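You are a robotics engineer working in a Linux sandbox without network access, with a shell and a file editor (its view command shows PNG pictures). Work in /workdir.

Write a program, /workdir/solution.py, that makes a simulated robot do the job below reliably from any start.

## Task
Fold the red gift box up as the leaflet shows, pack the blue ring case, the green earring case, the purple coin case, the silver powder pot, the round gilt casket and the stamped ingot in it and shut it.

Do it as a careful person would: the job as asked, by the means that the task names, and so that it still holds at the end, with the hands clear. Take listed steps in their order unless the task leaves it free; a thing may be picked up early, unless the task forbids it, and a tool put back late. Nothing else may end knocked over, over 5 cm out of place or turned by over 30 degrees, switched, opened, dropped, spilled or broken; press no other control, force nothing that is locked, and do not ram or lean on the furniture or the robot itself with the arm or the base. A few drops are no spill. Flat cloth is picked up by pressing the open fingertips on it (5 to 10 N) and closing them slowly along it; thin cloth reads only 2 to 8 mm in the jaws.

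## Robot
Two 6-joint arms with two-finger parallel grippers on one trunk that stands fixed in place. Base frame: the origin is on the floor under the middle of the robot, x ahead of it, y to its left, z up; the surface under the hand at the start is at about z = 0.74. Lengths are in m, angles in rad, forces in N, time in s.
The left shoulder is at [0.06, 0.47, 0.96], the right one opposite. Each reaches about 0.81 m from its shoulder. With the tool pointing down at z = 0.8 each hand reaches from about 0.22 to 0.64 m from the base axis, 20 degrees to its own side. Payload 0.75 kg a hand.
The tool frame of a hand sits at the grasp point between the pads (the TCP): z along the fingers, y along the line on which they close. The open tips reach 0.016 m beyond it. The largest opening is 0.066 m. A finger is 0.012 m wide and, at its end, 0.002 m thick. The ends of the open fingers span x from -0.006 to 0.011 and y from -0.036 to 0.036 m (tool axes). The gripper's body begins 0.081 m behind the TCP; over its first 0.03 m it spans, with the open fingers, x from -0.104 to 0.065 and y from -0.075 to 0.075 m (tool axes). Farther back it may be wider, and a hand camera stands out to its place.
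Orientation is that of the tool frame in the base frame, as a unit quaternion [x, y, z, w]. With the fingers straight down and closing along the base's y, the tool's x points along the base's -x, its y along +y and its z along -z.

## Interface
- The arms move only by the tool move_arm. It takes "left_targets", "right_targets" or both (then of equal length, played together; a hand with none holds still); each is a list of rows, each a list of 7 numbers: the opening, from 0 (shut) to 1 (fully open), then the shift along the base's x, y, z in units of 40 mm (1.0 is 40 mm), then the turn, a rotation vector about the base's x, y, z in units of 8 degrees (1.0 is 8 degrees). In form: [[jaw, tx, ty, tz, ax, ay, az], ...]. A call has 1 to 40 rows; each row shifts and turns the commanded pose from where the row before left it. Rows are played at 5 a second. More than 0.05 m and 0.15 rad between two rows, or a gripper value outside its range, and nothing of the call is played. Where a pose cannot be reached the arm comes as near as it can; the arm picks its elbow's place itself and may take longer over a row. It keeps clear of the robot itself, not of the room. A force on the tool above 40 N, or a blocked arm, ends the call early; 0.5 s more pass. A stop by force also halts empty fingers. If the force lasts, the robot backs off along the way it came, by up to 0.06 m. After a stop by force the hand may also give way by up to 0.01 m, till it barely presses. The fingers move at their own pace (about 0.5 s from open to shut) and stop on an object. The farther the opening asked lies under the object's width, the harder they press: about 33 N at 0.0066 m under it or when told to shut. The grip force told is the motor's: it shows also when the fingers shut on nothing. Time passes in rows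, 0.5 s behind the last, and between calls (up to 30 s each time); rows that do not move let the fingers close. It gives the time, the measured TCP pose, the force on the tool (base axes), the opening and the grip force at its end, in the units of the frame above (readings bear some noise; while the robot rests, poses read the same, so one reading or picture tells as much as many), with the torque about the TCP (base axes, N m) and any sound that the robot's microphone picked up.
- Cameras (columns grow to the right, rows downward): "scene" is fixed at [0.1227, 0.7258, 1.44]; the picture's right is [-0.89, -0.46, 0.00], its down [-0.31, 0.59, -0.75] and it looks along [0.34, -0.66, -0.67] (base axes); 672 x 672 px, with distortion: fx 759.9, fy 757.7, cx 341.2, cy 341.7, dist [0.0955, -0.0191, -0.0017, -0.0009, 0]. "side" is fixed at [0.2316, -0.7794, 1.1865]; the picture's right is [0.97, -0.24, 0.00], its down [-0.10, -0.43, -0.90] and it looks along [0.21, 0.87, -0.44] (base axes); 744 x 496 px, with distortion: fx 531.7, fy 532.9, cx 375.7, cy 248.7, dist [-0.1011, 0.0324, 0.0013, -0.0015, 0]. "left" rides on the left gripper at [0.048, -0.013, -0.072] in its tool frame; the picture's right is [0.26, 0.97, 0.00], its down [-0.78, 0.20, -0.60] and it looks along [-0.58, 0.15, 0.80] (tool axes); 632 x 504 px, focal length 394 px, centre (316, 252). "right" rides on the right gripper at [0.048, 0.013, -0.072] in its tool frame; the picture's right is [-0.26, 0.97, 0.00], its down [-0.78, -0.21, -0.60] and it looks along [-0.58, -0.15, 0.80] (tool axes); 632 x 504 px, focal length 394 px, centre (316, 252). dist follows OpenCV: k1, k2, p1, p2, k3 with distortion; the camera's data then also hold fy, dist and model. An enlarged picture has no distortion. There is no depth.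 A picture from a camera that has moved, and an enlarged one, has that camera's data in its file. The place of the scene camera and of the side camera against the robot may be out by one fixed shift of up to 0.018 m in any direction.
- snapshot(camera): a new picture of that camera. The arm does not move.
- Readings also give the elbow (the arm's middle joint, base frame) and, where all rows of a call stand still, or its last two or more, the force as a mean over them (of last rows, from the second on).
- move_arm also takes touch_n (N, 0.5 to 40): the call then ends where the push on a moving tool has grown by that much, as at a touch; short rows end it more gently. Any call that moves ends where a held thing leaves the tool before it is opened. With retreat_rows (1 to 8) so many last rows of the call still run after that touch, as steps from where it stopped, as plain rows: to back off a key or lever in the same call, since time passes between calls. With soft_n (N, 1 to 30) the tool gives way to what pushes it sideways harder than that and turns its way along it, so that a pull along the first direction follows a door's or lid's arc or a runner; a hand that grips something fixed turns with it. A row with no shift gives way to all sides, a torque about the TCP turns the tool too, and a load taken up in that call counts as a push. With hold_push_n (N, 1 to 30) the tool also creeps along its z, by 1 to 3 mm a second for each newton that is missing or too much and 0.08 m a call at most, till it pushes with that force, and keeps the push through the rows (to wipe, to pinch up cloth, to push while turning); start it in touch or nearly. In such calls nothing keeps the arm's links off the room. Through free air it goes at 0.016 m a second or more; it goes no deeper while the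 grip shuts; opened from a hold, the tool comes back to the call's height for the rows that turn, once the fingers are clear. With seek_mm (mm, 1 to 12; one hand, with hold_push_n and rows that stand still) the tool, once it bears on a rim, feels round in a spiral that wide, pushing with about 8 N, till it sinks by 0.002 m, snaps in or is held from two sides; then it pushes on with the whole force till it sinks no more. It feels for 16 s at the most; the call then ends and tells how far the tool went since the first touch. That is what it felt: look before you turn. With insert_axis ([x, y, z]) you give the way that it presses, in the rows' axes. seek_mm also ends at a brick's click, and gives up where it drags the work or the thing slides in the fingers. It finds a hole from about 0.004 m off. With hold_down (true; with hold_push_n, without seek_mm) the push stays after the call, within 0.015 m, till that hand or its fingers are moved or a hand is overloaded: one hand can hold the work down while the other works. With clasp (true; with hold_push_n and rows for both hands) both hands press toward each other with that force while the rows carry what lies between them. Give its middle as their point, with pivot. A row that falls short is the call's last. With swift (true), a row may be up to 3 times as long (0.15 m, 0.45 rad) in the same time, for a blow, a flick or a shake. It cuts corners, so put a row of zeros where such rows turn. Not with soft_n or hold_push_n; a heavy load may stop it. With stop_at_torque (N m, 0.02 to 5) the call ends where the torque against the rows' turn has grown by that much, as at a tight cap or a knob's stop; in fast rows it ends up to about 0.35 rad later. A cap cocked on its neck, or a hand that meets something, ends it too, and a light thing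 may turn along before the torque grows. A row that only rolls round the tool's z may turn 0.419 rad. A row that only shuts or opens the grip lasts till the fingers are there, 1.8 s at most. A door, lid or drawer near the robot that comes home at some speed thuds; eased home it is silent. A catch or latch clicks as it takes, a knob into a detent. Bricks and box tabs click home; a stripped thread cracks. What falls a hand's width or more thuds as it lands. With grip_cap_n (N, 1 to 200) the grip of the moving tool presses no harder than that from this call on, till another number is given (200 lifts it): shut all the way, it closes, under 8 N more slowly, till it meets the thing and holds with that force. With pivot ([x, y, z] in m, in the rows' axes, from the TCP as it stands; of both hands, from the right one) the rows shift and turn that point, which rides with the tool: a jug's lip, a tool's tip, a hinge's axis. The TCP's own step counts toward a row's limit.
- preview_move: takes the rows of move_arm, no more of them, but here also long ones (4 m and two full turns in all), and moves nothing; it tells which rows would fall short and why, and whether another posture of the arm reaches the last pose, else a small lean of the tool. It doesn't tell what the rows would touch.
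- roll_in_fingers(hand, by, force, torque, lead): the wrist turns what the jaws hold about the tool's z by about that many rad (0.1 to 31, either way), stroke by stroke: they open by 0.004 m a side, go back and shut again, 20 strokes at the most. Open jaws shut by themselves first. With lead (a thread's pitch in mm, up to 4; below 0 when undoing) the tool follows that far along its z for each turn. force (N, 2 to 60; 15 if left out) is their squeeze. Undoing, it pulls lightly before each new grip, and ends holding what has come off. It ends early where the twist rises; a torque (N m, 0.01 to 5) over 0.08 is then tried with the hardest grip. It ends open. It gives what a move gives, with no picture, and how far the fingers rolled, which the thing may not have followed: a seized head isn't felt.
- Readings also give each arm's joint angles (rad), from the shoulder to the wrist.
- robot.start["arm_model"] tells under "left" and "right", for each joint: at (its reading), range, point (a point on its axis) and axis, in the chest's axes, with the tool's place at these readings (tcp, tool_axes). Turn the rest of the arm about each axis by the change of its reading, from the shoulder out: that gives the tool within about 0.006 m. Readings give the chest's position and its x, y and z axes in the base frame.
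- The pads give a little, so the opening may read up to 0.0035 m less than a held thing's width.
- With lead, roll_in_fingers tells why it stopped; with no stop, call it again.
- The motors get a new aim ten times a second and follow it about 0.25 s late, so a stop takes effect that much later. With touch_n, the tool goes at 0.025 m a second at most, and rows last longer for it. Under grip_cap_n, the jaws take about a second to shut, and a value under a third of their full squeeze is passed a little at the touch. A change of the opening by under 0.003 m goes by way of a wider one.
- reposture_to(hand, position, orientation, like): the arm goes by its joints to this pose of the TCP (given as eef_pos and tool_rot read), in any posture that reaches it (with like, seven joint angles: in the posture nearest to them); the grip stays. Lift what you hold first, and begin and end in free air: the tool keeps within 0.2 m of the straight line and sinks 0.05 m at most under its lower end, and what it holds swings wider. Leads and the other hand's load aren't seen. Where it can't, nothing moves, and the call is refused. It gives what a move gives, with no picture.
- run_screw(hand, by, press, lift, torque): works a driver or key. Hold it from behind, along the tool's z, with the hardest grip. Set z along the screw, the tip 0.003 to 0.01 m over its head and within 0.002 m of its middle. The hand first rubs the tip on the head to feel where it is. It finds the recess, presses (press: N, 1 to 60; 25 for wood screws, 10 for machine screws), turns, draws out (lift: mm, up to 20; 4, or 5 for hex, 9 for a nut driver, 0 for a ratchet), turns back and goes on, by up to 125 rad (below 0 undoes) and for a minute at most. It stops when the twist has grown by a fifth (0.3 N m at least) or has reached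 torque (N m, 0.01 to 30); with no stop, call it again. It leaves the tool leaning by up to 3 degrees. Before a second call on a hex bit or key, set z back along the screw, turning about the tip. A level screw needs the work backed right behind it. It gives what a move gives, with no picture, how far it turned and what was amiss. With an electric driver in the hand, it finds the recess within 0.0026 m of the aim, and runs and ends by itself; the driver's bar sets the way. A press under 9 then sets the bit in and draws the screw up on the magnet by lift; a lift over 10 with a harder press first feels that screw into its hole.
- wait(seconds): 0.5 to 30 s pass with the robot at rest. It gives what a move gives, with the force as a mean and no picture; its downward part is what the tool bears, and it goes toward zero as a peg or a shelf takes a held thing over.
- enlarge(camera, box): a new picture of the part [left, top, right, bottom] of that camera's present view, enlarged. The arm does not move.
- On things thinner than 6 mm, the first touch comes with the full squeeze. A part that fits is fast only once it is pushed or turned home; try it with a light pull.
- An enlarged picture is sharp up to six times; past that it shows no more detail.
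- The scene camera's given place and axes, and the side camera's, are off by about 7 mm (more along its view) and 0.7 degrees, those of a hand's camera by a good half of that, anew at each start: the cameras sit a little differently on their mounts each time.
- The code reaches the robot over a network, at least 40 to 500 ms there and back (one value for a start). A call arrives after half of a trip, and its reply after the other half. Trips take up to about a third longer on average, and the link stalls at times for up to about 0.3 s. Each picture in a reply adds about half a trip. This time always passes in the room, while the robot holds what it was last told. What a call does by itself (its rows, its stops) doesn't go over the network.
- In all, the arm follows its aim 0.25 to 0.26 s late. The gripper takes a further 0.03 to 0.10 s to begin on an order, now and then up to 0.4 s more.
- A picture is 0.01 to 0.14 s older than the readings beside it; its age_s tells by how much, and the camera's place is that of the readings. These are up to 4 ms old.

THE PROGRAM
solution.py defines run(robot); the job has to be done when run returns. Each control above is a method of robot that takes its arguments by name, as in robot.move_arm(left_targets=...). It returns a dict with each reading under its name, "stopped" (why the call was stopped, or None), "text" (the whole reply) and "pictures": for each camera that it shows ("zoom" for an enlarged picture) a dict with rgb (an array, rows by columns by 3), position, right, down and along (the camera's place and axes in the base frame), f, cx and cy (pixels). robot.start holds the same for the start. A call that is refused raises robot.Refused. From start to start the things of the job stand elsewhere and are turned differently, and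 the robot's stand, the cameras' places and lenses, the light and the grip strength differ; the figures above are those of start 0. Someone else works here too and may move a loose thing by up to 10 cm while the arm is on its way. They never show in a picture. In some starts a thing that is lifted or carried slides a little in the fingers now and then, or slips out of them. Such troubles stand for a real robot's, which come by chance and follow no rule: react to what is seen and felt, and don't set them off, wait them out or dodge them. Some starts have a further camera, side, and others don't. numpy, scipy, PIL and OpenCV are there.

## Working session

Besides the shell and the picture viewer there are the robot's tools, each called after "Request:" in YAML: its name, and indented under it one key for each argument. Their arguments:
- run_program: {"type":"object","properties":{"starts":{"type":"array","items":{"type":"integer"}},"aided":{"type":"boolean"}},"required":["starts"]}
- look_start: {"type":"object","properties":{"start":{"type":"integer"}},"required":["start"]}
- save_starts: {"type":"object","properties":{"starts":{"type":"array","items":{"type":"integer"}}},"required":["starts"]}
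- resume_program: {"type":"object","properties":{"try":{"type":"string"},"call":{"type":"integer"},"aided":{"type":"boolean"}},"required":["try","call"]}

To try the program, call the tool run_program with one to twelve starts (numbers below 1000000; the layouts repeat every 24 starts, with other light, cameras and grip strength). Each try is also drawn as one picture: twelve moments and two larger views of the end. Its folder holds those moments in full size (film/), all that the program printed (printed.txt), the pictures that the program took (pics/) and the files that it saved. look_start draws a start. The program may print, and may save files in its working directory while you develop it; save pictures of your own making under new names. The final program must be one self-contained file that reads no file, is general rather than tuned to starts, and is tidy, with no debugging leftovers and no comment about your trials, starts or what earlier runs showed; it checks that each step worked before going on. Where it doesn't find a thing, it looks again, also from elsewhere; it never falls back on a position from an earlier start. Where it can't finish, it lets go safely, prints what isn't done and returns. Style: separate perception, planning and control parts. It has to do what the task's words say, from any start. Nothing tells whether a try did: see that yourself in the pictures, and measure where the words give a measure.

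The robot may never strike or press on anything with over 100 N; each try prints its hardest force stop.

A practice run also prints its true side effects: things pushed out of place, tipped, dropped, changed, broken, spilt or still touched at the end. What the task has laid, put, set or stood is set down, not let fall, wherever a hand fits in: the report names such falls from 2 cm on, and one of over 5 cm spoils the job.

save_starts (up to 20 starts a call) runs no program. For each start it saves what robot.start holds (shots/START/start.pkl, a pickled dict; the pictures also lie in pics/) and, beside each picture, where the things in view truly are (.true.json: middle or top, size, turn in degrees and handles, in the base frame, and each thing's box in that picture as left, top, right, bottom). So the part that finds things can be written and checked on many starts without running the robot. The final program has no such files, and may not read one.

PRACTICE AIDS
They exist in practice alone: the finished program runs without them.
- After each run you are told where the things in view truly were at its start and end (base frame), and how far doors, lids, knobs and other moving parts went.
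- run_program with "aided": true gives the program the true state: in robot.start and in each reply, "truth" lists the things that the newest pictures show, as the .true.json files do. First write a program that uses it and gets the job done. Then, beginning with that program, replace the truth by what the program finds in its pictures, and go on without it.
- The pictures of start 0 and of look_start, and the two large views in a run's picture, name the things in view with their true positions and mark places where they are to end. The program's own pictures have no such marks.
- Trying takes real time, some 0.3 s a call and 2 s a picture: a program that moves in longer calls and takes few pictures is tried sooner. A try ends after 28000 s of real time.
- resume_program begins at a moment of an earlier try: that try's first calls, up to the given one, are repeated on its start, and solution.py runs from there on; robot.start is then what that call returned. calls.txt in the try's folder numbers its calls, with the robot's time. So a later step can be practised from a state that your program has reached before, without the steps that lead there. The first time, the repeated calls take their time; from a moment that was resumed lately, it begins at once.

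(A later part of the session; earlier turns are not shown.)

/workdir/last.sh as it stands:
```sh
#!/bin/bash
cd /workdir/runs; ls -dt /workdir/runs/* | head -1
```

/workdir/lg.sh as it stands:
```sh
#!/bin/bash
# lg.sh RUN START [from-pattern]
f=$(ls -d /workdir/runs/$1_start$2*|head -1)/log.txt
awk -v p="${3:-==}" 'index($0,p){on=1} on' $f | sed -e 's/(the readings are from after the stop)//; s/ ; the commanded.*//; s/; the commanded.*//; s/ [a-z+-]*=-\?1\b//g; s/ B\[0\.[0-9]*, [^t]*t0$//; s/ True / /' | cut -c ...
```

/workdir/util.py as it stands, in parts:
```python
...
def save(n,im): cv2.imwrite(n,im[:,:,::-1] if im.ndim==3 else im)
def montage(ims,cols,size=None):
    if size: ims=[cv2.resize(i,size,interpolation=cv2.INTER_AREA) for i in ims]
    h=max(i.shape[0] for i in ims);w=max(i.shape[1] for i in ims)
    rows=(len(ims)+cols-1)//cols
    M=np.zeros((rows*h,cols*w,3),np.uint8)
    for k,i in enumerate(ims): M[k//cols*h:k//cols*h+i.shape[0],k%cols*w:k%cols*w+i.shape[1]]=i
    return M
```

```bash
cd /workdir && cat src/fold.py e12.py
```

```text
FLAPS={'side+':((96.6,0),(1,0),46.4,40),'side-':((-96.6,0),(-1,0),46.4,40),'wing+':((92,194),(1,0),38.5,8),'wing-':((-92,194),(-1,0),38.5,8),
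       'flap':((0,244),(0,1),38.5,20),'inner':((0,-119.5),(0,-1),49.5,10),'front':((0,-69),(0,-1),47,0)}
def rest_after(angle): return 0.6*max(0.0,angle-13)
def fold_for(rest): return rest/0.6+13
def touch_gap(width,inset,angle,tilt):
    """The opening (mm) at which the outer finger touches a flap, the inner tip standing inset mm inside the crease."""
    a,t=np.radians([angle,tilt]); r=np.linspace(0,width,60)
    x=inset+r*np.cos(a)+1.5*np.sin(a); z=r*np.sin(a)-1.5-1.5*np.cos(a)-1.8*np.sin(t)
    across,up=x*np.cos(t)+z*np.sin(t),z*np.cos(t)-x*np.sin(t)
    return across[up>=min(0,up.max())].max()
def reaches(hand,poses,margin=0.01):
    return all(hand.solve(p+margin*unit((p-shoulder(hand.name))*[1,1,0]),R) is not None for p,R in poses)
class Grip:
    """Tool poses astride one crease: the inner fingertip stands on the card and is the pivot."""
    def __init__(s,job,hand,at,out,along,lean,width=0):
        s.job=job; s.hand=hand; s.at=at; s.way=out; s.along=along; s.lean=lean; s.width=width; s.place()
    def place(s):
        s.out=s.job.way(*s.way); s.axis=np.cross(s.out,UP); c=s.job.at(*s.at,THICK)
        s.home=s.axis*np.sign(s.axis@(shoulder(s.hand.name)-c)); s.crease=c+s.home*s.along/1000
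        lam=np.radians(s.lean); z=-UP*np.cos(lam)-s.home*np.sin(lam); x=s.home*np.cos(lam)-UP*np.sin(lam); s.R=np.stack([x,np.cross(z,x),z],1)
    def pivot(s,inset): return s.crease-s.out*inset/1000
    def pose(s,inset,gap,tilt,lift=0.0):
        T=turn(s.axis*np.radians(tilt))
        return s.pivot(inset)+(T@(s.out*gap/2-s.R[:,0]*5*np.sign(s.lean))+UP*(lift+1.8*max(0,np.sin(np.radians(tilt)))))/1000,T@s.R
    def settle(s,inset,gap,tilt):
        """Takes the place where the fingertips have come to stand as the pivot."""
        s.crease=s.crease+np.clip(s.hand.now()[0]-s.pose(inset,gap,tilt)[0],-0.004,0.004)
def choose_grip(job,name,keys,hands=None,least=4):
    at,out,width,along=FLAPS[name]
    for lean in range(least,40,2):
        for hand in hands or job.arms.hands:
            g=Grip(job,hand,at,out,along,lean,width)
            if reaches(hand,keys(g)): return g
    raise Failed(f'no hand reaches the {name}')
def crease_keys(g): return [g.pose(10,62,-4),g.pose(10,62,0,55),g.pose(14,38,50),g.pose(44,30,42),g.pose(44,66,0,55)]
def land(J,g,inset,gap,tilt,force):
    A,h=J.arms,g.hand
    A.move({h:h.line(*g.pose(inset,gap,tilt,55),gap=gap/1000)+h.line(*g.pose(inset,gap,tilt,7),speed=0.1)},learn=True,grip_cap_n=30); g.idle=h.T.copy()
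    A.move({h:h.line(*g.pose(inset,gap,tilt),n=2,push=-UP*10,at=g.pivot(inset-6))},tag='land')
    g.settle(inset,gap,tilt)
    return h.line(*g.pose(inset,gap,tilt),n=1,push=-UP*force,at=g.pivot(inset-6))
def leave(J,g,inset,gap,tilt):
    A,h=J.arms,g.hand; wide=min(66,gap+14)
    A.move({h:h.line(*g.pose(inset,gap,tilt,2),n=1,push=np.zeros(3))+h.line(*g.pose(inset,wide,tilt,5),n=2,gap=wide/1000)+h.line(*g.pose(inset,wide,0,55),speed=0.12,gap=WIDE)},grip_cap_n=30)
    if A.blocked: A.move({h:h.line(h.aimed()[0]+UP*0.02,gap=WIDE)+h.line(*g.pose(inset,66,0,55))})
def prise(J,g,rest,trim):
    A,h=J.arms,g.hand; P=J.P
    edge=g.width*np.cos(np.radians(rest))+1.5*np.sin(np.radians(rest)); inset=min(P['a1'] if rest<8 else P['a2'],59.5-edge); gap=inset+edge+6.5
    tilt=-np.degrees(3/gap)-0.8+trim if rest<8 else -1.5
    rows=land(J,g,inset,gap,tilt,P['F'])
    for _ in range(6):
        lever=-(h.T-g.idle)@g.axis; print('   lever',round(lever,2),'tilt',round(tilt,1))
        if A.blocked or lever>0.08: break
        tilt+=0.7 if lever<-0.3 else 0.45; A.move({h:h.line(*g.pose(inset,gap,tilt),n=1,push=-UP*10,at=g.pivot(inset-6))},tag='level'); g.settle(inset,gap,tilt)
        rows=h.line(*g.pose(inset,gap,tilt),n=1,push=-UP*P['F'],at=g.pivot(inset-6))
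    if A.blocked: leave(J,g,inset,gap,tilt); return rest
    A.move({h:rows+h.line(*g.pose(inset,inset+edge,tilt),n=3,gap=0)+h.stay(1)},grip_cap_n=P['N'],tag='shut')
    if A.blocked or h.opening*1000<edge-8: leave(J,g,inset,h.opening*1000,tilt); return rest
    rise=np.degrees(np.arctan2(g.width*np.sin(np.radians(rest))-1.5,inset+edge))-tilt
    def held(t):
        inside=inset*np.interp(t,[15,45],[1,0.4]); psi=np.radians(rise+t); angle=psi+np.arcsin(inside/g.width*np.sin(psi))
        return np.degrees(angle),inside,(inside*np.cos(psi)+g.width*np.cos(angle-psi))*np.cos(np.radians(rise))-1
    tilts=np.linspace(tilt,P['tilt'],10)[1:]; drags=np.interp(tilts,[tilt,5,40],[0,2,P['drag']]); poses=[g.pose(held(t)[1]+d,held(t)[2],t) for t,d in zip(tilts,drags)]; told=np.array([held(t)[2]-12 for t in tilts])/1000; angle,inset,gap=held(tilts[-1])
    A.move({h:h.path(poses[:2],gap=told[:2],push=-UP*P['F']-g.out*P['pull'],at=g.pivot(-14))+h.path(poses[2:],gap=told[2:])},tag=f'turn->{angle:.0f},{gap:.0f}')
    tilt=np.degrees(rotvec(h.now()[1]@g.R.T)@g.axis); gap=h.opening*1000; g.crease=g.crease-g.out*P['drag']/1000; g.settle(inset,gap,tilt)
    leave(J,g,inset,gap,tilt)
    return rest_after(angle)
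def wrap(J,g,rest,goal):
    A,h=J.arms,g.hand; P=J.P
    edge=g.width*np.cos(np.radians(rest))+1.5; inset=min(g.width+1,61-edge); gap=66
    top=min(goal,135 if inset<g.width-12 else 178)
    angles=np.linspace(rest,top,15)[1:]; tilts=np.interp(angles,[rest,min(rest+62,122),135,180],[0,42,42,P['end']])
    gaps=np.array([touch_gap(g.width,inset,a,t) for a,t in zip(angles,tilts)])
    rows=land(J,g,inset,gap,0,P['Fw'])
    if A.blocked: leave(J,g,inset,gap,0); return rest
    poses=[g.pose(inset,w,t) for w,t in zip(gaps,tilts)]; told=(gaps-np.linspace(1,2,len(gaps)))/1000
    rows+=h.line(*g.pose(inset,inset+edge,0),n=1,gap=(inset+edge)/1000)+h.path(poses[:9],gap=told[:9],push=-UP*P['Fw'],at=g.pivot(inset-10))
    A.move({h:rows+h.path(poses[9:],gap=told[9:],push=-UP*(P['Fw']+2),at=g.pivot(inset-gaps[-1]*0.7))},tag=f'wrap a{inset:.0f}->{top:.0f},{gaps[-1]:.0f}')
    if A.blocked: leave(J,g,inset,h.opening*1000,20); return rest_after(top-20)
    A.move({h:h.path(poses[-2::-2],gap=gaps[-2::-2]/1000,push=-UP*6,at=g.pivot(inset))+h.line(*g.pose(inset,66,0,55),speed=0.12,gap=WIDE,push=np.zeros(3))})
    return rest_after(top)
def angle_of(J,name):
    a=J.est.angles(); return a[name]+(a['top'] if name=='inner' else 0)
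def locate(J,h,watch=None):
    """Looks from where the hand is, then from farther off, till the picture shows the box."""
    A,E=J.arms,J.est
    if A.look(h,watch=watch): return True
    back=h.aimed(); point=J.middle_of(watch) if watch else J.at(0,30,0); k=-h.side
    for az,pitch,roll in((45,75,0),(75,62,45),(20,62,-60)):
        pose=J.viewpoint(h,point,0.25,aim(az*k,pitch,roll*k))
        if h.solve(*pose) is None: continue
        A.move({h:h.line(h.aimed()[0]+UP*0.03,gap=WIDE)+h.swing(*pose)},learn=True); E.disturb(0.012,4)
        if A.look(h,watch=watch): A.move({h:h.swing(back[0]+UP*0.03,back[1])+h.line(*back)},learn=True); return True
    raise Failed('the box is not where it should be')
def crease(J,name,target,goal):
    A,E=J.arms,J.est; g=choose_grip(J,name,crease_keys); h=g.hand; print('==',name,h.name,'lean',g.lean); trim=0
    A.move({h:h.swing(*g.pose(10,62,0,85),gap=WIDE)+h.line(*g.pose(10,62,0,55))},learn=True); locate(J,h)
    for _ in range(8):
        rest=angle_of(J,name)
        if rest>=target: break
        g=choose_grip(J,name,crease_keys,[h],g.lean)
        guess=prise(J,g,rest,trim) if rest<J.P['sw'] else wrap(J,g,rest,goal)
        E.disturb(0.007,2.5)
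        if name=='inner': E.expect('top',guess/2-3,3); E.expect(name,guess/2-3,20)
        else: E.expect(name,guess,30)
        locate(J,h,name); print('   guess',round(guess)); trim-=0.4
        if rest>60 and angle_of(J,name)<rest+2: break
    A.move({h:h.line(h.aimed()[0]+UP*0.04)})
def park(J,*hands): J.arms.move({h:h.swing(*J.home(h)) for h in hands})
def choose_hold(J,h,at,least,height=0):
    for tilt,lean in sorted(((t,l) for t in range(least,50,4) for l in range(0,30,4)),key=lambda c:np.hypot(*c)):
        g=Grip(J,h,at,(0,h.side),0,lean); g.tilt=-tilt; g.crease=g.crease+UP*height/1000
        if reaches(h,[g.pose(0,0,-tilt),g.pose(0,0,-tilt,75)]): return g
    raise Failed(f'the {h.name} hand cannot hold the card down')
def hold(J,g,force):
    A,h=J.arms,g.hand
    A.move({h:h.swing(*g.pose(0,0,g.tilt,75),gap=0.0)+h.line(*g.pose(0,0,g.tilt,8))},learn=True,grip_cap_n=30)
    A.move({h:h.line(*g.pose(0,0,g.tilt),n=2,push=-UP*7)},tag='land'); g.settle(0,0,g.tilt)
    return {h:h.line(*g.pose(0,0,g.tilt),n=1,push=-UP*force)}
def let_go(J,*hands):
    for h in hands: h.goal=h.q
    J.arms.move({h:h.line(h.aimed()[0]+UP*0.003,n=1,push=np.zeros(3))+h.line(h.aimed()[0]+UP*0.075) for h in hands})
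def wall_pose(g,angle,depth,back=0.0,tilt=None):
    a=np.radians(angle); r=g.width-depth+back
    return g.pose(-r*np.cos(a),0,angle-90 if tilt is None else tilt,r*np.sin(a)-1.5)
def carry(J,to,name,hands=None):
    """Slides the box to a new place, holding it by a standing wall."""
    A,E=J.arms,J.est; to=np.array(to,float)
    def moved(pose,u):
        b0=E.x[E.BOX]; b=b0+(to-b0)*u; T=rot_z(b[2]-b0[2]); return np.r_[b[:2],0]+T@(pose[0]-np.r_[b0[:2],0]),T@pose[1]
    angle=E.angles()[name]; keys=lambda g:[p for d in(0,70) for p in(wall_pose(g,angle,20,d),moved(wall_pose(g,angle,20,d),1))]
    g=choose_grip(J,name,keys,hands,0); h=g.hand; print('== carry',h.name,g.lean,E.x[E.BOX],to); grasp=wall_pose(g,angle,20)
    A.move({h:h.swing(*wall_pose(g,angle,20,70),gap=0.04)+h.line(*wall_pose(g,angle,20,30))},learn=True,grip_cap_n=30)
    A.move({h:h.line(*grasp)+h.stay(3,gap=0)},tag='grasp')
    start=h.now(); n=int(max(np.linalg.norm(moved(start,1)[0]-start[0])/0.012,abs(to[2]-E.x[32])/0.05))+1
    A.move({h:h.path([moved(start,k/n) for k in range(1,n+1)])},tag='carry')
    end=h.now(); yaw=rotvec(end[1]@start[1].T)[2]; E.disturb(0.004,2,np.r_[(end[0]+rot_z(yaw)@(np.r_[E.x[30:32],0]-start[0]))[:2],E.x[32]+yaw]); print('   felt',E.x[E.BOX])
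    A.move({h:h.stay(2,gap=0.03)+h.line(end[0]-end[1][:,2]*0.08,gap=WIDE)}); locate(J,h)
    return h
def ear_pose(J,name,angle,flip,back=0.0):
    s=1 if name[-1]=='+' else -1; end=1 if name[0]=='b' else -1
    R,t=panel_poses({'side'+name[-1]:86,name:angle})[name]; RB,pB=J.est.box(); r=42 if end<0 else 38
    return pB+RB@(R@np.array([s*(96.6+26+back),end*(66+r),1.5])/1000+t),RB@R@frame([-s,0,0],[0,0,flip])
def fold_ear(J,h,name):
    A,E=J.arms,J.est; side='side'+name[-1]; top=J.P['ear']; start=E.angles()[name]
    def strain(flip):
        qs=[h.solve(*ear_pose(J,name,a,flip,b)) for a,b in[(start,60)]+[(a,0) for a in np.linspace(start,top,7)]]
        return np.inf if any(q is None for q in qs) or np.abs(np.diff(qs,axis=0)).max()>1 else max(abs(q[5]) for q in qs)
    flip=min((1,-1),key=strain); print('==',name,h.name,flip,round(strain(flip),1))
    if strain(flip)==np.inf: raise Failed('ear out of reach')
    pose=lambda a,b=0:ear_pose(J,name,a,flip,b)
    A.move({h:h.line(h.aimed()[0]*[1,1,0]+UP*max(h.aimed()[0][2],pose(0,90)[0][2]))+h.swing(*pose(start,90),gap=WIDE)+h.line(*pose(start,55))},learn=True,grip_cap_n=30); A.look(h)
    A.move({h:h.line(*pose(start),gap=0.04)+h.stay(4,gap=0)},tag='grasp')
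    A.move({h:h.path([pose(a) for a in np.linspace(start,top,22)[1:]])},tag='roll')
    if J.P.get('zoom'): A.zoom('side',pose(top)[0],0.08)
    rest=rest_after(top)
    A.move({h:h.path([pose(a) for a in np.linspace(top,rest,9)[1:]])+h.stay(2,gap=0.026)+h.line(*pose(rest,30))+h.line(*pose(rest,70),gap=WIDE)+h.stay(1)},tag='off')
    E.disturb(0.004,1.5); E.expect(name,rest,30); E.expect(side,E.angles()[side],4); locate(J,h,name)
ROLL=[(-180,30,0,-40),(-178,5,0,-40),(-158,6,0,-40),(-146,29,0,-42),(-124,56,0,-45),(-95,72,10,-48),(-66,72,26,-48),(-52,66,34,-48),(-38,53,36,-28),(-39,41,32,-18),(-46,26,24,-5),(-60.5,22,9,0)]
def roll_path(g,keys,step=8):
    poses=[]; gaps=[]
    for a,b in zip(keys,keys[1:]):
        a,b=np.array(a,float),np.array(b,float); n=int(max(np.hypot(*(b-a)[:2]),abs(b-a)[3]*1.3)/step)+1
        for k in range(1,n+1):
            y,z,gap,tilt=a+(b-a)*k/n; poses.append(g.pose(y+69,gap,tilt,z-3)); gaps.append(gap/1000)
    return poses,gaps
def roll_front(J):
    A,E,h=J.arms,J.est,J.right
    g=choose_grip(J,'front',lambda g:roll_path(g,ROLL)[0],[h],0); print('== front lean',g.lean)
    first=g.pose(-180+69,0,-40,60)
    A.move({h:h.swing(*first,gap=WIDE)+h.stay(1)},learn=True); A.look(h); g.place()
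    A.move({h:h.line(*g.pose(-180+69,0,-40,27),gap=0)},learn=True,grip_cap_n=25)
    for i,j in((0,2),(2,4),(4,6),(6,7),(7,8),(8,9),(9,10),(10,11)):
        poses,gaps=roll_path(g,ROLL[i:j+1]); A.move({h:h.path(poses,gap=gaps)},tag=f'roll{j}')
        if j in(4,7,9,11): A.zoom('side',J.at(0,-69,30),0.13)
    A.move({h:h.line(*g.pose(8.5,30,0,19),gap=0.03)+h.line(*g.pose(8.5,30,0,90),gap=WIDE)},tag='off'); A.zoom('side',J.at(0,-69,30),0.13)
    for n in('side+','side-','front','top','inner','fear+','fear-'): E.expect(n,90,3)
    E.disturb(0.004,1.5)
def lid_point(angle,back,out=0.0,share=0.58):
    """Y and height (mm) of a point on the lid's outside, so far back from the flap's crease."""
    b=np.radians(min(90,angle*np.interp(angle,[90,180],[share,0.5]))); a=np.radians(angle)
    return np.array([69,1.5])+47*np.array([np.cos(b),np.sin(b)])+(128-back)*np.array([np.cos(a),np.sin(a)])+out*np.array([np.sin(a),-np.cos(a)])
def lift_lid(J):
    A,E,h=J.arms,J.est,J.left; fold=E.angles()['flap']
    def pose(g,angle,back=0):
        tilt=np.interp(angle,[0,55],[fold-90,32]); y,z=lid_point(angle,0)+(20+back)*np.array([-np.sin(np.radians(tilt)),np.cos(np.radians(tilt))])
        return g.pose(244-y,0,tilt,z-3)
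    g=choose_grip(J,'flap',lambda g:[pose(g,0),pose(g,0,70),pose(g,55),pose(g,28,40)],[h],0); print('== lift lid',g.lean)
    A.move({h:h.swing(*pose(g,0,70),gap=WIDE)},learn=True); locate(J,h); g.place()
    A.move({h:h.line(*pose(g,0),gap=0.03)+h.stay(4,gap=0)},grip_cap_n=10,tag='grasp')
    A.move({h:h.path([pose(g,a) for a in np.linspace(0,55,12)[1:]])},tag='lift'); A.zoom('side',J.at(0,100,50),0.18)
    A.move({h:h.path([pose(g,a) for a in np.linspace(55,24,6)[1:]])+h.stay(2,gap=0.04)+h.line(*pose(g,24,60),gap=WIDE)},tag='lower'); A.zoom('side',J.at(0,100,50),0.18)
def push_lid(J):
    A,E,h=J.arms,J.est,J.left
    def pose(g,angle,back=20,out=3):
        y,z=lid_point(angle,back,out); return g.pose(244-y,0,np.interp(angle,[120,180],[-48,-38]),z-3)
    first=lambda g,z:g.pose(-22,0,-48,z)
    g=choose_grip(J,'flap',lambda g:[first(g,80),first(g,8)]+[pose(g,a) for a in range(10,185,10)],[h],0); print('== push lid',g.lean)
    A.move({h:h.line(h.aimed()[0]+J.way(0,0.05))+h.swing(*first(g,90),gap=0)+h.line(*first(g,12))},learn=True,grip_cap_n=30)
    A.move({h:h.line(*g.pose(6,0,-48,12))},tag='under'); A.zoom('side',J.at(0,100,50),0.18)
    for a,b in((12,90),(90,150),(150,165),(165,174),(174,181)):
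        A.move({h:h.path([pose(g,t) for t in np.linspace(a,b,max(3,(b-a)//6))[1:]])},tag=f'lid{b}'); A.zoom('side',J.at(0,20,50),0.15)
    y,z=lid_point(181,20,3)
    A.move({h:h.line(*g.pose(244-y+6,0,-38,z-3),n=3,push=-UP*8+J.way(0,-5))},tag='press'); A.zoom('side',J.at(0,20,50),0.15)
    let_go(J,h); A.zoom('side',J.at(0,20,50),0.15)
def job(J):
    A,E=J.arms,J.est; L,R=A.hands; J.survey(); park(J,L,R); y=0.0
    crease(J,'side-',74,146); park(J,L,R); carry(J,(0.385,y,0),'side-'); park(J,L,R)
    if J.k not in(1,14):
        crease(J,'side+',74,146); park(J,L,R)
        if abs(E.x[30]-0.372)>0.006 or abs(E.x[32])>0.04 or abs(E.x[31])>0.005: carry(J,(0.37,y,0),'side-'); park(J,L,R)
        A.move(hold(J,choose_hold(J,L,(25,200),24),14))
        for n in('fear-','fear+'): fold_ear(J,R,n)
        park(J,R); let_go(J,L); park(J,L); A.move(hold(J,choose_hold(J,R,(25,-150),28),14))
        for n in('bear-','bear+'): fold_ear(J,L,n)
        park(J,L); let_go(J,R)
        crease(J,'inner',20,0); park(J,L,R)
        A.move(hold(J,choose_hold(J,L,(10,35),40),18)); roll_front(J); park(J,R); let_go(J,L); park(J,L)
    crease(J,'wing+',80,165); crease(J,'flap',95,178); park(J,L,R)
    if J.k in(1,14): carry(J,(0.435,y,0),'side-')
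    else: carry(J,(0.435,y,0),'front',[R])
    park(J,L,R); crease(J,'wing-',80,165); park(J,L,R)
    A.move(hold(J,choose_hold(J,R,(0,-66),38,47) if J.k not in(1,14) else choose_hold(J,R,(0,-100),38),10)); lift_lid(J); push_lid(J); let_go(J,R); park(J,L,R); A.zoom('side',J.at(0,20,50),0.15)
def run(robot):
    J=Job(robot); J.k=which(robot)
    J.P=dict(a1=11,a2=14,F=19,N=13,tilt=50,Fw=17,end=18,sw=33,ear=155,zoom=1,drag=6,pull=4)
    try: job(J)
    except Exception as e:
        import traceback; print(traceback.format_exc()[-900:])
```

```bash
cd /workdir && ./lg.sh 018 14 "== wing+" | cut -c1-170 | tail -75; ls runs | tail -8; ls runs/018_start18*/pics | grep zoom; cat mz.py
```

```text
#85 shut l e[0.2 1.7 -0.4] r[0.4 0.3 -0.2] F[-8 6 23] o49.4 g11 | wing+=84 side-=76
#86 turn->57,40 l e[1.1 4.6 -1.5] r[0.0 0.5 0.7] F[-6 13 19] o36.9 g4 | flap=56 wing+=84 side-=76
#88 look l False (27, 29, 1.5) (11, 11) B[0.3885 0.0014 2.2] flap=26 wing+=84 side-=77 | flap=26 wing+=84 side-=76
#90 look l (127, 157, 0.6) (14, 15) B[0.3913 -0.0079 1.8] flap=25 wing+=84 side-=77 | flap=26 wing+=84
   guess 26
#93 land l e[-1.9 2.1 -0.8] r[0.4 0.3 -0.0] F[1 1 16] o55.7 g0 | flap=26 wing+=84 side-=76
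   lever 0.29 tilt -1.5
#94 shut l e[-0.3 -1.0 -0.4] r[-0.0 0.1 -0.1] F[-6 5 23] o44.5 g11 | flap=26 wing+=84 side-=76
#95 turn->76,37 l e[-0.2 2.2 -1.5] r[-0.2 0.2 1.2] F[-5 10 17] o29.2 g7 | flap=89 wing+=84 side-=76
#97 look l False (32, 34, 0.2) (13, 13) B[0.3913 -0.0079 1.8] flap=38 wing+=84 side-=77 | flap=45 wing+=84 side-=76
#99 look l False (0, 146, 0.4) (3, 4) B[0.3913 -0.0079 1.8] flap=38 wing+=84 side-=77 | flap=45 wing+=84
#101 look l False (0, 154, 0.3) (0, 19) B[0.3913 -0.0079 1.8] flap=38 wing+=84 side-=77 | flap=45 wing+=84
#103 look l (209, 243, 0.4) (44, 62) B[0.3889 -0.0053 2.2] flap=46 wing+=84 side-=77 | flap=45 wing+=84
   guess 38
#106 land l e[-3.0 1.8 -1.3] r[0.5 0.3 -0.1] F[-7 5 19] o65.7 g0 | flap=45 wing+=84 side-=76
#107 wrap a33->178,1 l e[2.7 10.6 8.1] r[1.5 0.4 0.2] F[-2 4 27] o5.1 g19 | flap=124 wing+=84 side-=76
#109 look l (44, 45, 6.2) (24, 24) B[0.3958 -0.0201 3.0] flap=74 wing+=84 side-=77 | flap=72 wing+=84 side-=76
   guess 99
#111 land l e[-1.4 2.5 -1.4] r[0.5 0.2 -0.3] F[-1 1 15] o64.8 g0 | flap=72 wing+=84 side-=76
#112 wrap a40->178,2 l e[-0.4 10.1 2.1] r[1.4 0.4 -0.3] F[1 -0 18] o12.8 g30 | flap=165 wing+=84 side-=76
#114 look l (51, 50, 0.8) (26, 26) B[0.3998 -0.0242 3.1] flap=87 wing+=84 side-=77 | flap=86 wing+=84 side-=76
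   guess 99
#116 land l e[-2.2 1.4 -1.5] r[0.3 0.3 -0.3] F[-2 1 19] o65.2 g0 | flap=86 wing+=84 side-=76
#117 wrap a40->178,2 l e[0.2 11.1 1.5] r[1.6 1.1 -0.0] F[0 1 21] o12.2 g30 | flap=167 wing+=84 side-=76
   TEXT stopped in row 2 (left hand): the force on the tool passed its limit at 40 N
#119 look l False (0, 45, 1.0) (0, 5) B[0.3998 -0.0242 3.1] flap=99 wing+=84 side-=77 | flap=150 wing+=84 side-=76
#121 look l (173, 205, 1.5) (53, 59) B[0.4089 -0.0370 3.7] flap=94 wing+=84 side-=77 | flap=92 wing+=84
   guess 99
#124 land l e[-2.8 0.5 -1.6] r[0.2 0.2 0.5] F[-2 2 18] o65.8 g0 | flap=92 wing+=84 side-=76
#125 wrap a40->178,2 l e[-0.1 10.1 1.9] r[1.8 0.4 -0.3] F[-1 2 23] o13.0 g30 | flap=165 wing+=84 side-=76
#127 look l False (0, 87, 5.7) (42, 72) B[0.4089 -0.0370 3.7] flap=99 wing+=84 side-=77 | flap=94 wing+=84 side-=76
#129 look l (175, 211, 1.0) (56, 63) B[0.4144 -0.0469 3.6] flap=96 wing+=83 side-=77 | flap=94 wing+=84
   guess 99
== carry left 0 [ 0.4144 -0.0469  0.0625] [0.435 0.    0.   ]
#134 grasp l e[0.2 -1.7 1.0] r[0.0 -0.1 -0.1] F[-3 7 4] o2.2 g29 | side-=77
#135 carry l e[-4.2 -4.3 0.0] r[0.2 0.2 -0.7] F[4 -13 -2] o2.2 g30 | side-=77
   felt [ 0.4306 -0.0058 -0.0127]
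#137 look l (104, 110, 0.3)  B[0.4308 -0.0062 -0.8] flap=96 wing+=83 side-=77 | side-=77
== wing- left lean 4
#140 look l False (57, 103, 0.4)  B[0.4308 -0.0062 -0.8] flap=96 wing+=83 side-=77 | flap=94 side-=77 wing+=84
#142 look l (184, 214, 0.3)  B[0.4316 -0.0070 -0.5] flap=96 wing+=83 side-=77 | side-=77 flap=94 wing+=84
#145 land l e[-4.9 3.7 -0.2] r[0.6 1.0 -0.4] F[-8 9 23] o56.2 g2 | flap=94 side-=77 wing+=84
   lever -0.39 tilt -3.9
#146 level l e[-0.5 -0.0 -0.4] r[0.5 0.6 -0.3] F[-8 6 15] o55.4 g0 | flap=94 side-=77 wing+=84
   lever 0.62 tilt -3.2
#147 shut l e[1.5 -0.3 -0.1] r[0.0 0.3 -0.2] F[-3 4 22] o44.0 g12 | flap=94 side-=76 wing+=84
#148 turn->57,40 l e[-2.8 0.3 -2.4] r[2.1 0.0 -1.1] F[-14 6 29] o35.8 g11 | wing-=54 flap=94 wing+=84 side-=76
#150 look l False (67, 114, 0.3) (27, 29) B[0.4316 -0.0070 -0.5] flap=96 wing+=83 side-=77 wing-=26 | wing-=24 flap=94 side-=76 wing+=84
#152 look l (246, 293, 0.3) (19, 20) B[0.4360 -0.0078 -0.6] flap=96 wing+=83 side-=77 wing-=23 | wing-=24 flap=94 side-=76
   guess 26
#155 land l e[-2.3 4.2 -0.9] r[0.6 0.7 0.3] F[-6 5 19] o56.5 g0 | wing-=24 flap=94 side-=76 wing+=84
   lever 0.59 tilt -1.5
#156 shut l e[0.2 0.1 -0.2] r[0.3 0.3 0.1] F[-8 7 26] o46.8 g12 | wing-=24 flap=94 wing+=84 side-=76
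#157 turn->74,38 l e[4.2 1.6 -8.2] r[2.4 -1.1 0.4] F[-6 2 15] o15.7 g0 | wing-=120 flap=94 wing+=84 side-=76
#159 look l (130, 181, 1.0) (25, 28) B[0.4353 -0.0047 -0.4] flap=96 wing+=83 side-=77 wing-=60 | wing-=58 flap=94 wing+=84 side-=76
   guess 37
#161 land l e[-0.8 2.4 -1.0] r[0.7 0.3 0.6] F[-2 3 18] o65.4 g0 | wing-=58 flap=94 wing+=84 side-=76
#162 wrap a40->165,14 l e[-2.4 0.2 -1.1] r[2.3 0.6 0.2] F[2 -1 20] o11.1 g0 | wing-=167 flap=94 wing+=84 side-=76
#164 look l False (0, 156, 0.3) (0, 21) B[0.4353 -0.0047 -0.4] flap=96 wing+=83 side-=77 wing-=91 | wing-=85 flap=94 wing+=84 side-=76
#166 look l (278, 327, 0.4) (56, 59) B[0.4401 -0.0076 -0.6] flap=96 wing+=83 side-=77 wing-=85 | wing-=85 flap=94 side-=76 wing+=84
   guess 91
#171 land r e[-3.2 3.3 0.3] r[0.2 0.1 0.5] F[-8 -6 12] o0.0 g23 | side-=76
== lift lid 0
#174 look l (55, 56, 3.6)  B[0.4399 -0.0059 -0.5] flap=95 wing+=83 side-=77 wing-=85 | flap=94 wing-=85
#175 grasp l e[-0.9 0.2 -2.0] r[-0.2 -0.7 -0.1] F[-3 1 1] o2.4 g10 | flap=95 wing-=85
#176 lift l e[6.4 2.5 0.8] r[-0.5 -1.7 -0.2] F[-10 14 -1] o2.3 g11 | top=4 front=2 flap=67 lid=46 wing-=85 fear+=3 B[0.447, -0.011, 0.752],-2,t6
#178 lower l e[5.0 -2.6 -2.0] r[-0.5 -1.3 -0.1] F[2 -1 -7] o66.1 g0 | flap=81 lid=16 wing-=85
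== push lid 0
#181 under l e[-0.8 0.7 -1.1] r[0.2 0.7 -0.0] F[-6 2 5] o0.0 g23 | flap=81 lid=16 wing-=85
#183 lid90 l e[5.1 1.5 -1.0] r[0.4 -0.1 1.2] F[-9 6 2] o0.0 g24 | top=2 front=2 flap=81 lid=88 wing-=85 fear+=2 B[0.447, -0.012, 0.747],-2,t4
#185 lid150 l e[4.8 -1.5 -0.3] r[-0.5 -1.0 0.9] F[-9 8 2] o0.0 g24 | side-=75
#187 lid165 l e[2.7 -1.5 1.1] r[-0.4 -0.9 1.0] F[-7 8 3] o0.0 g24 | side-=75
#189 lid174 l e[4.1 -2.0 1.8] r[-0.7 -0.8 1.2] F[-7 9 3] o0.0 g24 | side-=75
#191 lid181 l e[4.1 -1.4 1.3] r[-0.5 -1.0 1.1] F[-7 8 4] o0.0 g24 | side-=75
#193 press l e[-10.0 -6.3 -11.9] r[0.3 -0.2 -0.5] F[-10 10 4] o0.0 g23 | side-=75
017_start15
017_start5
017_start6
017_start9
018_start12
018_start14
018_start18
018_start6
135_zoom.json
135_zoom.png
143_zoom.json
143_zoom.png
158_zoom.json
158_zoom.png
166_zoom.json
166_zoom.png
200_zoom.json
200_zoom.png
203_zoom.json
203_zoom.png
206_zoom.json
206_zoom.png
210_zoom.json
210_zoom.png
212_zoom.json
212_zoom.png
import sys,glob,os,subprocess
from util import *
d=subprocess.check_output('/workdir/last.sh').decode().strip()
args=sys.argv[1:]
cols=3;size=440;g=0.8;kinds=['zoom'];sel=None
for a in args:
    k,v=a.split('=')
    if k=='d': d=glob.glob(f'/workdir/runs/{v}*')[0]
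    if k=='c': cols=int(v)
    if k=='s': size=int(v)
    if k=='g': g=float(v)
    if k=='k': kinds=v.split(',')
    if k=='i': sel=eval(v)
fs=sorted(f for f in glob.glob(d+'/pics/*.png') if f.split('_')[-1][:-4] in kinds and not os.path.basename(f).startswith('000'))
if kinds==['film']: fs=sorted(glob.glob(d+'/film/*.png'))
print(len(fs),'pics')
if sel is not None: fs=[fs[i] for i in sel if i<len(fs)]
ims=[]
for f in fs:
    i=cv2.imread(f)[:,:,::-1]; k=size/max(i.shape[:2]); i=cv2.resize(i,None,fx=k,fy=k,interpolation=cv2.INTER_AREA)
    i=(255*(i/255.)**g).astype(np.uint8); cv2.putText(i,os.path.basename(f)[:-4],(4,16),0,0.5,(0,0,255),1); ims.append(i)
save('/workdir/tmp/m.png',montage(ims,cols))
```

```bash
cd /workdir && ./lg.sh 018 12 "== inner" | cut -c1-190 | tail -45
```

```text
#150 land r e[-0.9 0.0 0.4] r[-0.1 -0.0 0.1] F[-7 -9 19] o65.1 g0 | inner=10 top=4 fear-=74 fear+=80 side-=73 side+=74 bear-=80
   lever 0.51 tilt -1.5
#151 shut r e[-0.7 -0.8 -0.1] r[-0.4 -0.2 0.0] F[-8 -12 27] o56.6 g12 | inner=11 top=4 fear-=74 fear+=80 side-=73 side+=74 bear-=80
#152 turn->65,50 r e[-1.7 2.2 -5.1] r[0.7 -0.0 -0.1] F[-2 -9 16] o37.4 g0 | top=3 inner=12 fear-=76 fear+=80 side-=81 side+=74 bear-=80
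#154 look r (65, 71, 14.2) (44, 47) B[0.3567 0.0238 4.8] top=12 inner=2 side+=73 fear+=80 bear+=81 side-=73 fear-=80 bear-=80 | inner=12 top=4 fear-=74 fear+=80 side-=74 side+=74 bear-=79
   guess 31
#156 land r e[1.3 1.0 0.4] r[0.0 -0.1 0.2] F[-6 -5 18] o65.5 g0 | inner=12 top=4 fear-=74 fear+=80 side-=74 side+=74 bear-=79
   lever 0.35 tilt -1.5
#157 shut r e[-0.3 0.1 -0.1] r[-0.1 0.1 0.0] F[-7 -8 24] o57.2 g10 | inner=12 top=4 fear-=74 fear+=80 side-=74 side+=74 bear-=79
#158 turn->66,49 r e[4.9 0.3 -2.0] r[1.1 -1.0 -0.5] F[3 -1 18] o41.0 g13 | inner=56 top=10 fear-=80 fear+=79 side-=74 side+=74 bear-=79
#160 look r False (0, 65, 11.2) (3, 43) B[0.3567 0.0238 4.8] top=13 inner=13 side+=73 fear+=80 bear+=81 side-=73 fear-=80 bear-=80 | inner=25 top=3 fear-=78 fear+=79 side-=73 side+=74 bear-=
#162 look r (111, 160, 8.3) (28, 43) B[0.3327 0.0342 14.7] top=13 inner=13 side+=73 fear+=80 bear+=81 side-=73 fear-=80 bear-=80 | fear-=78 inner=25 top=3 side-=73 fear+=79
   guess 32
#167 land l e[1.2 -2.4 1.0] r[-0.4 -0.3 0.2] F[-1 5 13] o0.0 g25 | bear+=80 bear-=79 side+=74 side-=73 fear+=79
== front lean 0
#170 look r (49, 79, 0.6)  B[0.3326 0.0339 14.7] top=13 inner=13 side+=73 fear+=80 bear+=81 side-=73 fear-=80 bear-=80 | bear+=80 inner=25 bear-=79 side+=74 top=3 side-=73
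#172 roll2 r e[-1.4 -2.9 0.6] r[-0.0 0.5 -0.3] F[-6 -5 4] o0.2 g20 | inner=26 top=4 bear+=80 bear-=79 side+=74 fear+=79
#173 roll4 r e[-1.3 -6.6 -4.6] r[-0.5 0.8 -0.3] F[0 -2 -8] o0.2 g19 | inner=40 top=12 bear+=80 front=22 bear-=79 side+=74 fear+=79
#175 roll6 r e[0.1 -2.4 5.0] r[0.4 0.1 -0.4] F[-9 -7 9] o25.7 g0 | inner=46 top=15 front=71 bear+=80 fear+=83 fear-=82 side+=72
#176 roll7 r e[1.1 5.7 16.0] r[1.6 -0.1 -0.4] F[-8 -5 16] o33.1 g0 | inner=29 top=9 front=93 bear+=80 fear+=99 fear-=99 side+=72
#178 roll8 r e[2.6 -0.5 10.6] r[0.4 -0.0 -0.6] F[-9 -7 10] o36.5 g1 | top=17 inner=52 front=95 bear+=80 fear+=108 fear-=108 bear-=79
#179 roll9 r e[4.6 3.0 19.4] r[0.8 -1.1 0.2] F[-7 -9 18] o33.8 g7 | inner=57 top=18 front=95 bear+=80 fear+=111 fear-=111 bear-=79
#181 roll10 r e[6.5 6.7 32.1] r[1.7 -1.8 -0.1] F[-17 -16 29] o23.5 g0 | inner=58 top=20 front=96 bear+=80 fear+=113 fear-=113 bear-=79
#182 roll11 r e[7.2 16.0 35.2] r[2.7 -2.9 -0.2] F[-11 -7 25] o10.5 g2 | inner=58 top=23 front=95 bear+=80 fear+=114 fear-=114 bear-=79
#184 off r e[2.0 -5.7 -0.5] r[-1.0 0.1 -0.4] F[1 0 -7] o65.8 g0 | inner=36 top=9 bear+=80 front=54 bear-=79 side+=74 fear+=81
== wing+ left lean 4
#190 look l False (48, 147, 0.2)  B[0.3326 0.0339 14.7] front=90 top=90 inner=90 side+=90 fear+=90 bear+=81 side-=90 fear-=90 bear-=80 | bear+=80 side+=74 bear-=79
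#192 look l False (40, 269, 1.4)  B[0.3326 0.0339 14.7] front=90 top=90 inner=90 side+=90 fear+=90 bear+=81 side-=90 fear-=90 bear-=80 | bear-=79 side-=74 bear+=80 fear-=80
#194 look l False (38, 257, 2.7)  B[0.3326 0.0339 14.7] front=90 top=90 inner=90 side+=90 fear+=90 bear+=81 side-=90 fear-=90 bear-=80 | bear-=79 side-=74 bear+=80 fear-=80
   TEXT left hand out of reach, approached as far as the arm can: row 7 (row 7: the arm would meet the robot's body; short by 0.008 m and 0.105 rad)
#196 look l False (38, 242, 3.6)  B[0.3326 0.0339 14.7] front=90 top=90 inner=90 side+=90 fear+=90 bear+=81 side-=90 fear-=90 bear-=80 | bear-=79 side-=74 bear+=80
Traceback (most recent call last):
  File "solution.py", line 701, in run
    try: job(J)
         ~~~^^^
  File "solution.py", line 693, in job
    crease(J,'wing+',80,165); crease(J,'flap',95,178); park(J,L,R)
    ~~~~~~^^^^^^^^^^^^^^^^^^
  File "solution.py", line 519, in crease
    A.move({h:h.swing(*g.pose(10,62,0,85),gap=WIDE)+h.line(*g.pose(10,62,0,55))},learn=True); locate(J,h)
                                                                                              ~~~~~~^^^^^
  File "solution.py", line 516, in locate
    raise Failed('the box is not where it should be')
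<run_path>.Failed: the box is not where it should be
```

```bash
cd /workdir && python3 mz.py d=018_start18 k=zoom c=3 s=440 "i=range(4,9)" && cp tmp/m.png tmp/m1.png && python3 mz.py d=018_start14 k=zoom c=4 s=380 && cp tmp/m.png tmp/m2.png
```

```text
9 pics
11 pics
```

View /workdir/tmp/m1.png

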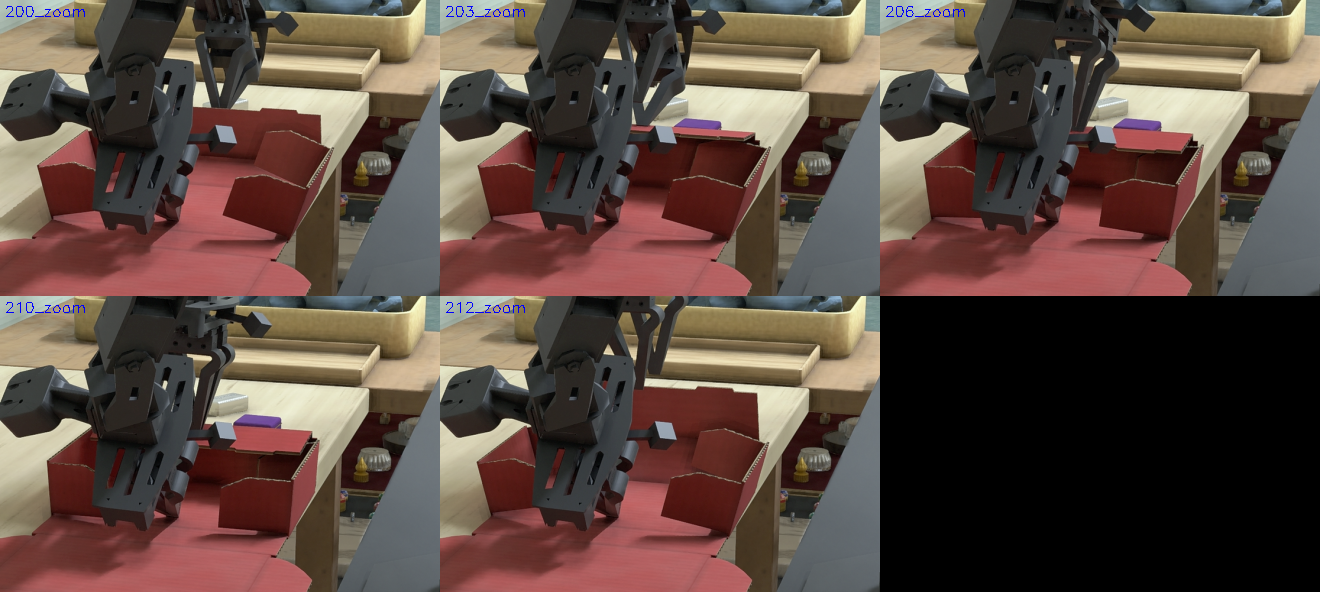

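View /workdir/tmp/m2.png

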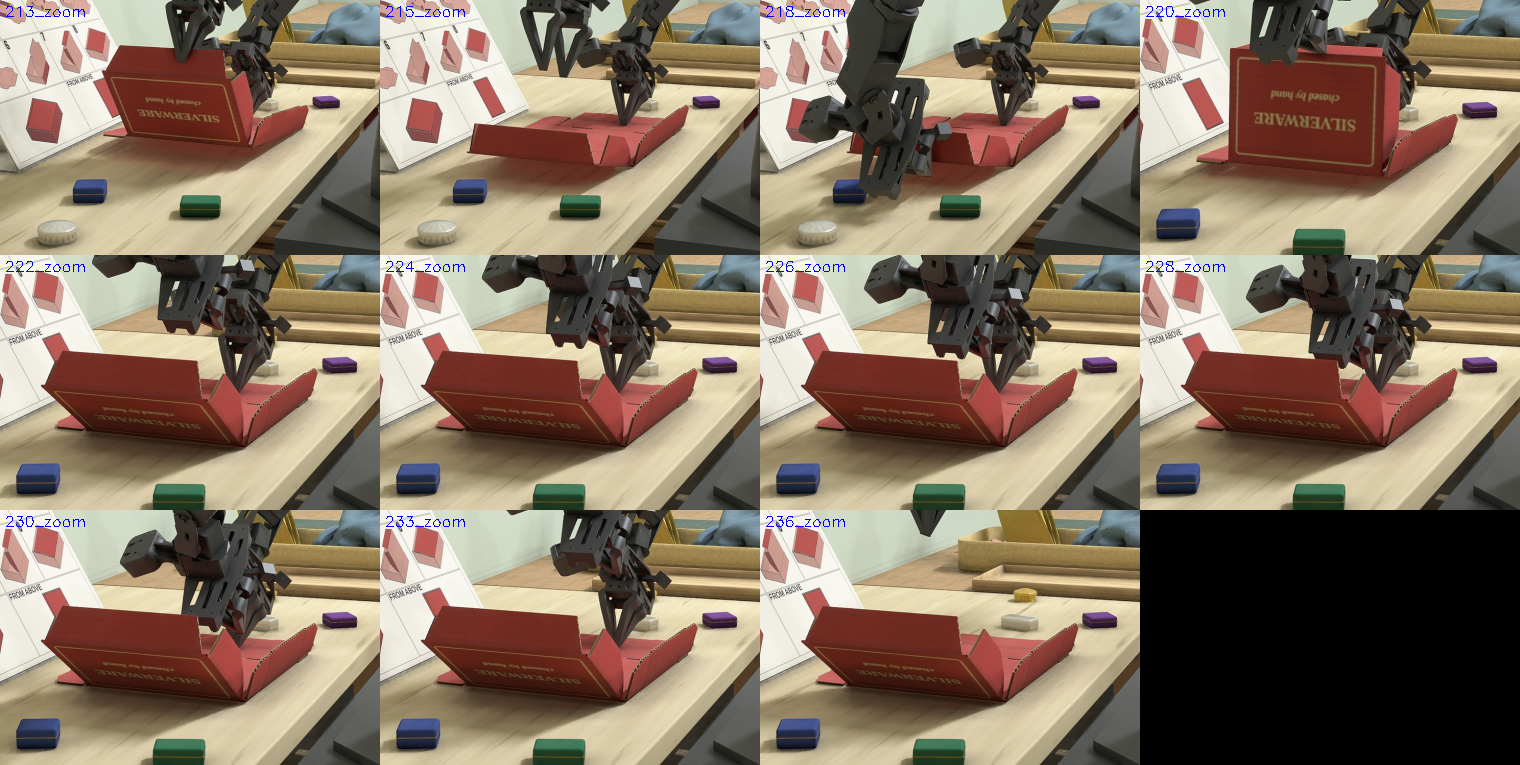

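```bash
cd /workdir && for d in runs/014_* runs/015_* runs/016_* runs/017_*; do echo $d; grep -A2 -E "wrap a(3[5-9]|4)" $d/log.txt | grep -E "wrap|look" | sed -E 's/ e\[.*F\[/ F[/; s/look . (True|False).*\|/rest/; s/ B\[0.*//' | cut -c1-110 | head -12; done 2>/dev/null | head -90
```

```text
runs/014_start10
#42 wrap a44->130,34 r F[-7 -6 20] o30.7 g0 | side-=133 fear-=-1 bear-=-1 side+=1
#43 wrap->163,17 r F[-2 -3 24] o16.6 g9 | side-=143 fear-=-12 bear-=-12 side+=1
#50 wrap a47->133,34 r F[-9 -7 24] o30.6 g0 | side-=135 fear-=-4 bear-=-4 side+=1
#51 wrap->163,18 r F[-1 -3 25] o18.3 g9 | side-=145 fear-=-17 bear-=-17 side+=1
#58 wrap a47->135,33 r F[-7 -6 21] o30.1 g0 | side-=135 fear-=-7 bear-=-7
#59 wrap->163,18 r F[-0 -1 22] o17.7 g8 | side-=147 fear-=-24 bear-=-24
#91 wrap a44->130,34 r F[2 2 18] o30.4 g0 | side+=133 side-=85
#92 wrap->163,17 r F[-1 -5 22] o16.2 g6 | side+=142 fear+=-10 bear+=-10 side-=85
#99 wrap a47->133,34 r F[1 3 17] o29.9 g0 | side+=133 fear+=-1 bear+=-1 side-=85
#100 wrap->163,18 r F[-3 -6 22] o16.9 g5 | side+=141 fear+=-9 bear+=-9 side-=85
#107 wrap a47->134,34 r F[3 0 18] o30.5 g0 | side+=136 fear+=-5 bear+=-5 side-=85
#108 wrap->163,18 r F[-3 -7 25] o17.4 g6 | side+=143 fear+=-13 bear+=-14 side-=85
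runs/014_start17
#41 wrap a43->129,34 r F[-8 -7 18] o29.7 g0 | side-=130 fear-=-1 bear-=-1
#42 wrap->163,16 r F[0 0 20] o15.6 g7 | side-=142 fear-=-11 bear-=-11
#48 wrap a47->133,35 r F[-8 -7 19] o31.2 g0 | side-=134
#49 wrap->163,18 r F[-0 -1 22] o18.4 g8 | side-=144 fear-=-12 bear-=-12
#55 wrap a47->134,34 r F[-2 -3 21] o32.2 g0 | side-=133 fear-=-2 bear-=-2
#56 wrap->163,18 r F[-1 -3 24] o18.5 g9 | side-=145 fear-=-16 bear-=-16
#86 wrap a41->129,33 r F[2 3 21] o29.6 g0 | side+=133 side-=82
#87 wrap->163,16 r F[-3 -6 23] o14.9 g6 | side+=140 fear+=-6 bear+=-6 side-=82
#93 wrap a47->132,35 r F[6 6 18] o31.5 g0 | side+=135 fear+=-3 bear+=-3 side-=82
#94 wrap->163,18 r F[-1 -5 22] o17.8 g6 | side+=141 fear+=-8 bear+=-8 side-=82
#100 wrap a47->133,34 r F[2 3 20] o30.8 g0 | side+=137 fear+=-4 bear+=-4 side-=82
#101 wrap->163,18 r F[-2 -4 19] o16.8 g6 | side+=144 fear+=-14 bear+=-14 side-=82
runs/014_start9
#34 wrap a40->128,33 r F[-8 -4 19] o28.7 g0 | side-=132
#35 wrap->163,17 r F[-1 -1 22] o16.8 g7 | side-=142 fear-=-10 bear-=-10
#42 wrap a47->133,34 r F[-12 -8 20] o29.5 g0 | side-=138 fear-=-6 bear-=-6
#43 wrap->163,20 r F[0 -2 23] o20.5 g8 | side-=145 fear-=-16 bear-=-16
runs/015_start10
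#44 wrap a40->146,23 r F[-3 -2 15] o23.7 g0 | side-=130
#46 rest side-=71
#49 wrap a45->146,26 r F[4 4 15] o26.5 g0 | side-=137 fear-=-7 bear-=-7
#51 rest side-=76
#81 wrap a45->146,26 r F[-1 -0 8] o27.2 g2 | side+=138 fear+=-8 bear+=-8 side-=76
#83 rest side+=77 fear+=-1 bear+=-1 side-=76
runs/015_start15
#56 wrap a43->146,25 r F[-7 -6 4] o23.4 g2 | side-=136 fear-=-4 bear-=-4
runs/015_start9
#45 wrap a42->146,25 r F[9 7 8] o23.6 g3 | side-=139 fear-=-6 bear-=-6
#47 rest side-=75 fear-=-1 bear-=-1
#50 wrap a47->146,27 r F[-5 -3 2] o25.6 g2 | side-=136 fear-=-5 bear-=-5
#52 rest side-=78 fear-=-1 bear-=-1
runs/016_start10
runs/017_start15
#46 wrap a44->146,25 r F[7 2 18] o26.7 g0 | side-=138 fear-=-11 bear-=-11
#48 rest side-=76
#93 wrap a43->146,25 r F[-0 -1 12] o25.1 g5 | side+=141 fear+=-10 bear+=-10 side-=75
#95 rest side+=76 side-=75
runs/017_start5
#40 wrap a43->146,24 r F[9 4 14] o22.9 g5 | side-=139 fear-=-9 bear-=-9
#42 rest side-=73 fear-=-1 bear-=-1
#45 wrap a46->146,27 r F[-1 -1 18] o25.3 g5 | side-=141 fear-=-12 bear-=-12
#47 rest side-=78 fear-=-1 bear-=-1
#80 wrap a44->146,25 r F[4 3 2] o26.2 g0 | side+=126 side-=77
#81 wrap a44->146,25 r F[0 -2 11] o24.8 g4 | side+=138 fear+=-2 bear+=-2 side-=77
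#83 rest side+=76 fear+=-1 bear+=-1 side-=77
runs/017_start6
#39 wrap a43->146,25 l F[7 -5 17] o23.7 g4 | side-=140 bear-=-10 fear-=-10
#41 rest side-=74
#44 wrap a47->146,27 l F[4 -2 2] o26.0 g2 | side-=141 bear-=-14 fear-=-13
#45 wrap a47->146,27 l F[4 -3 1] o25.8 g2 | side-=139 bear-=-10 fear-=-9
#46 wrap a47->146,27 l F[8 -7 9] o26.8 g4 | side-=139 bear-=-9 fear-=-9
#48 rest side-=80 bear-=-1 fear-=-1
#87 wrap a43->146,25 l F[-0 1 14] o25.2 g5 | side+=142 bear+=-11 fear+=-11 side-=79
#89 rest side+=62 bear+=-1 fear+=-1
runs/017_start9
#37 wrap a42->146,24 r F[7 4 16] o23.6 g3 | side-=139 fear-=-9 bear-=-9
#39 rest side-=75 fear-=-1 bear-=-1
#87 wrap a44->146,26 r F[3 2 2] o23.2 g3 | side+=126 side-=74
#88 wrap a44->146,26 r F[0 -2 11] o25.4 g5 | side+=138 fear+=-2 bear+=-2 side-=74
#90 rest side+=76 fear+=-1 bear+=-1 side-=74
```

```bash
cd /workdir
python3 - <<'E'
import cv2,numpy as np
from util import *
d='/workdir/runs/018_start14/'
import glob
fs=[glob.glob(d+f'ov_{n:03d}_*')[0] for n in (88,99,101,140,150,164)]
ims=[cv2.resize(cv2.imread(f)[:,:,::-1],None,fx=.75,fy=.75) for f in fs]
save('tmp/m.png',montage(ims,3))
E
```

```text
(no output)
```

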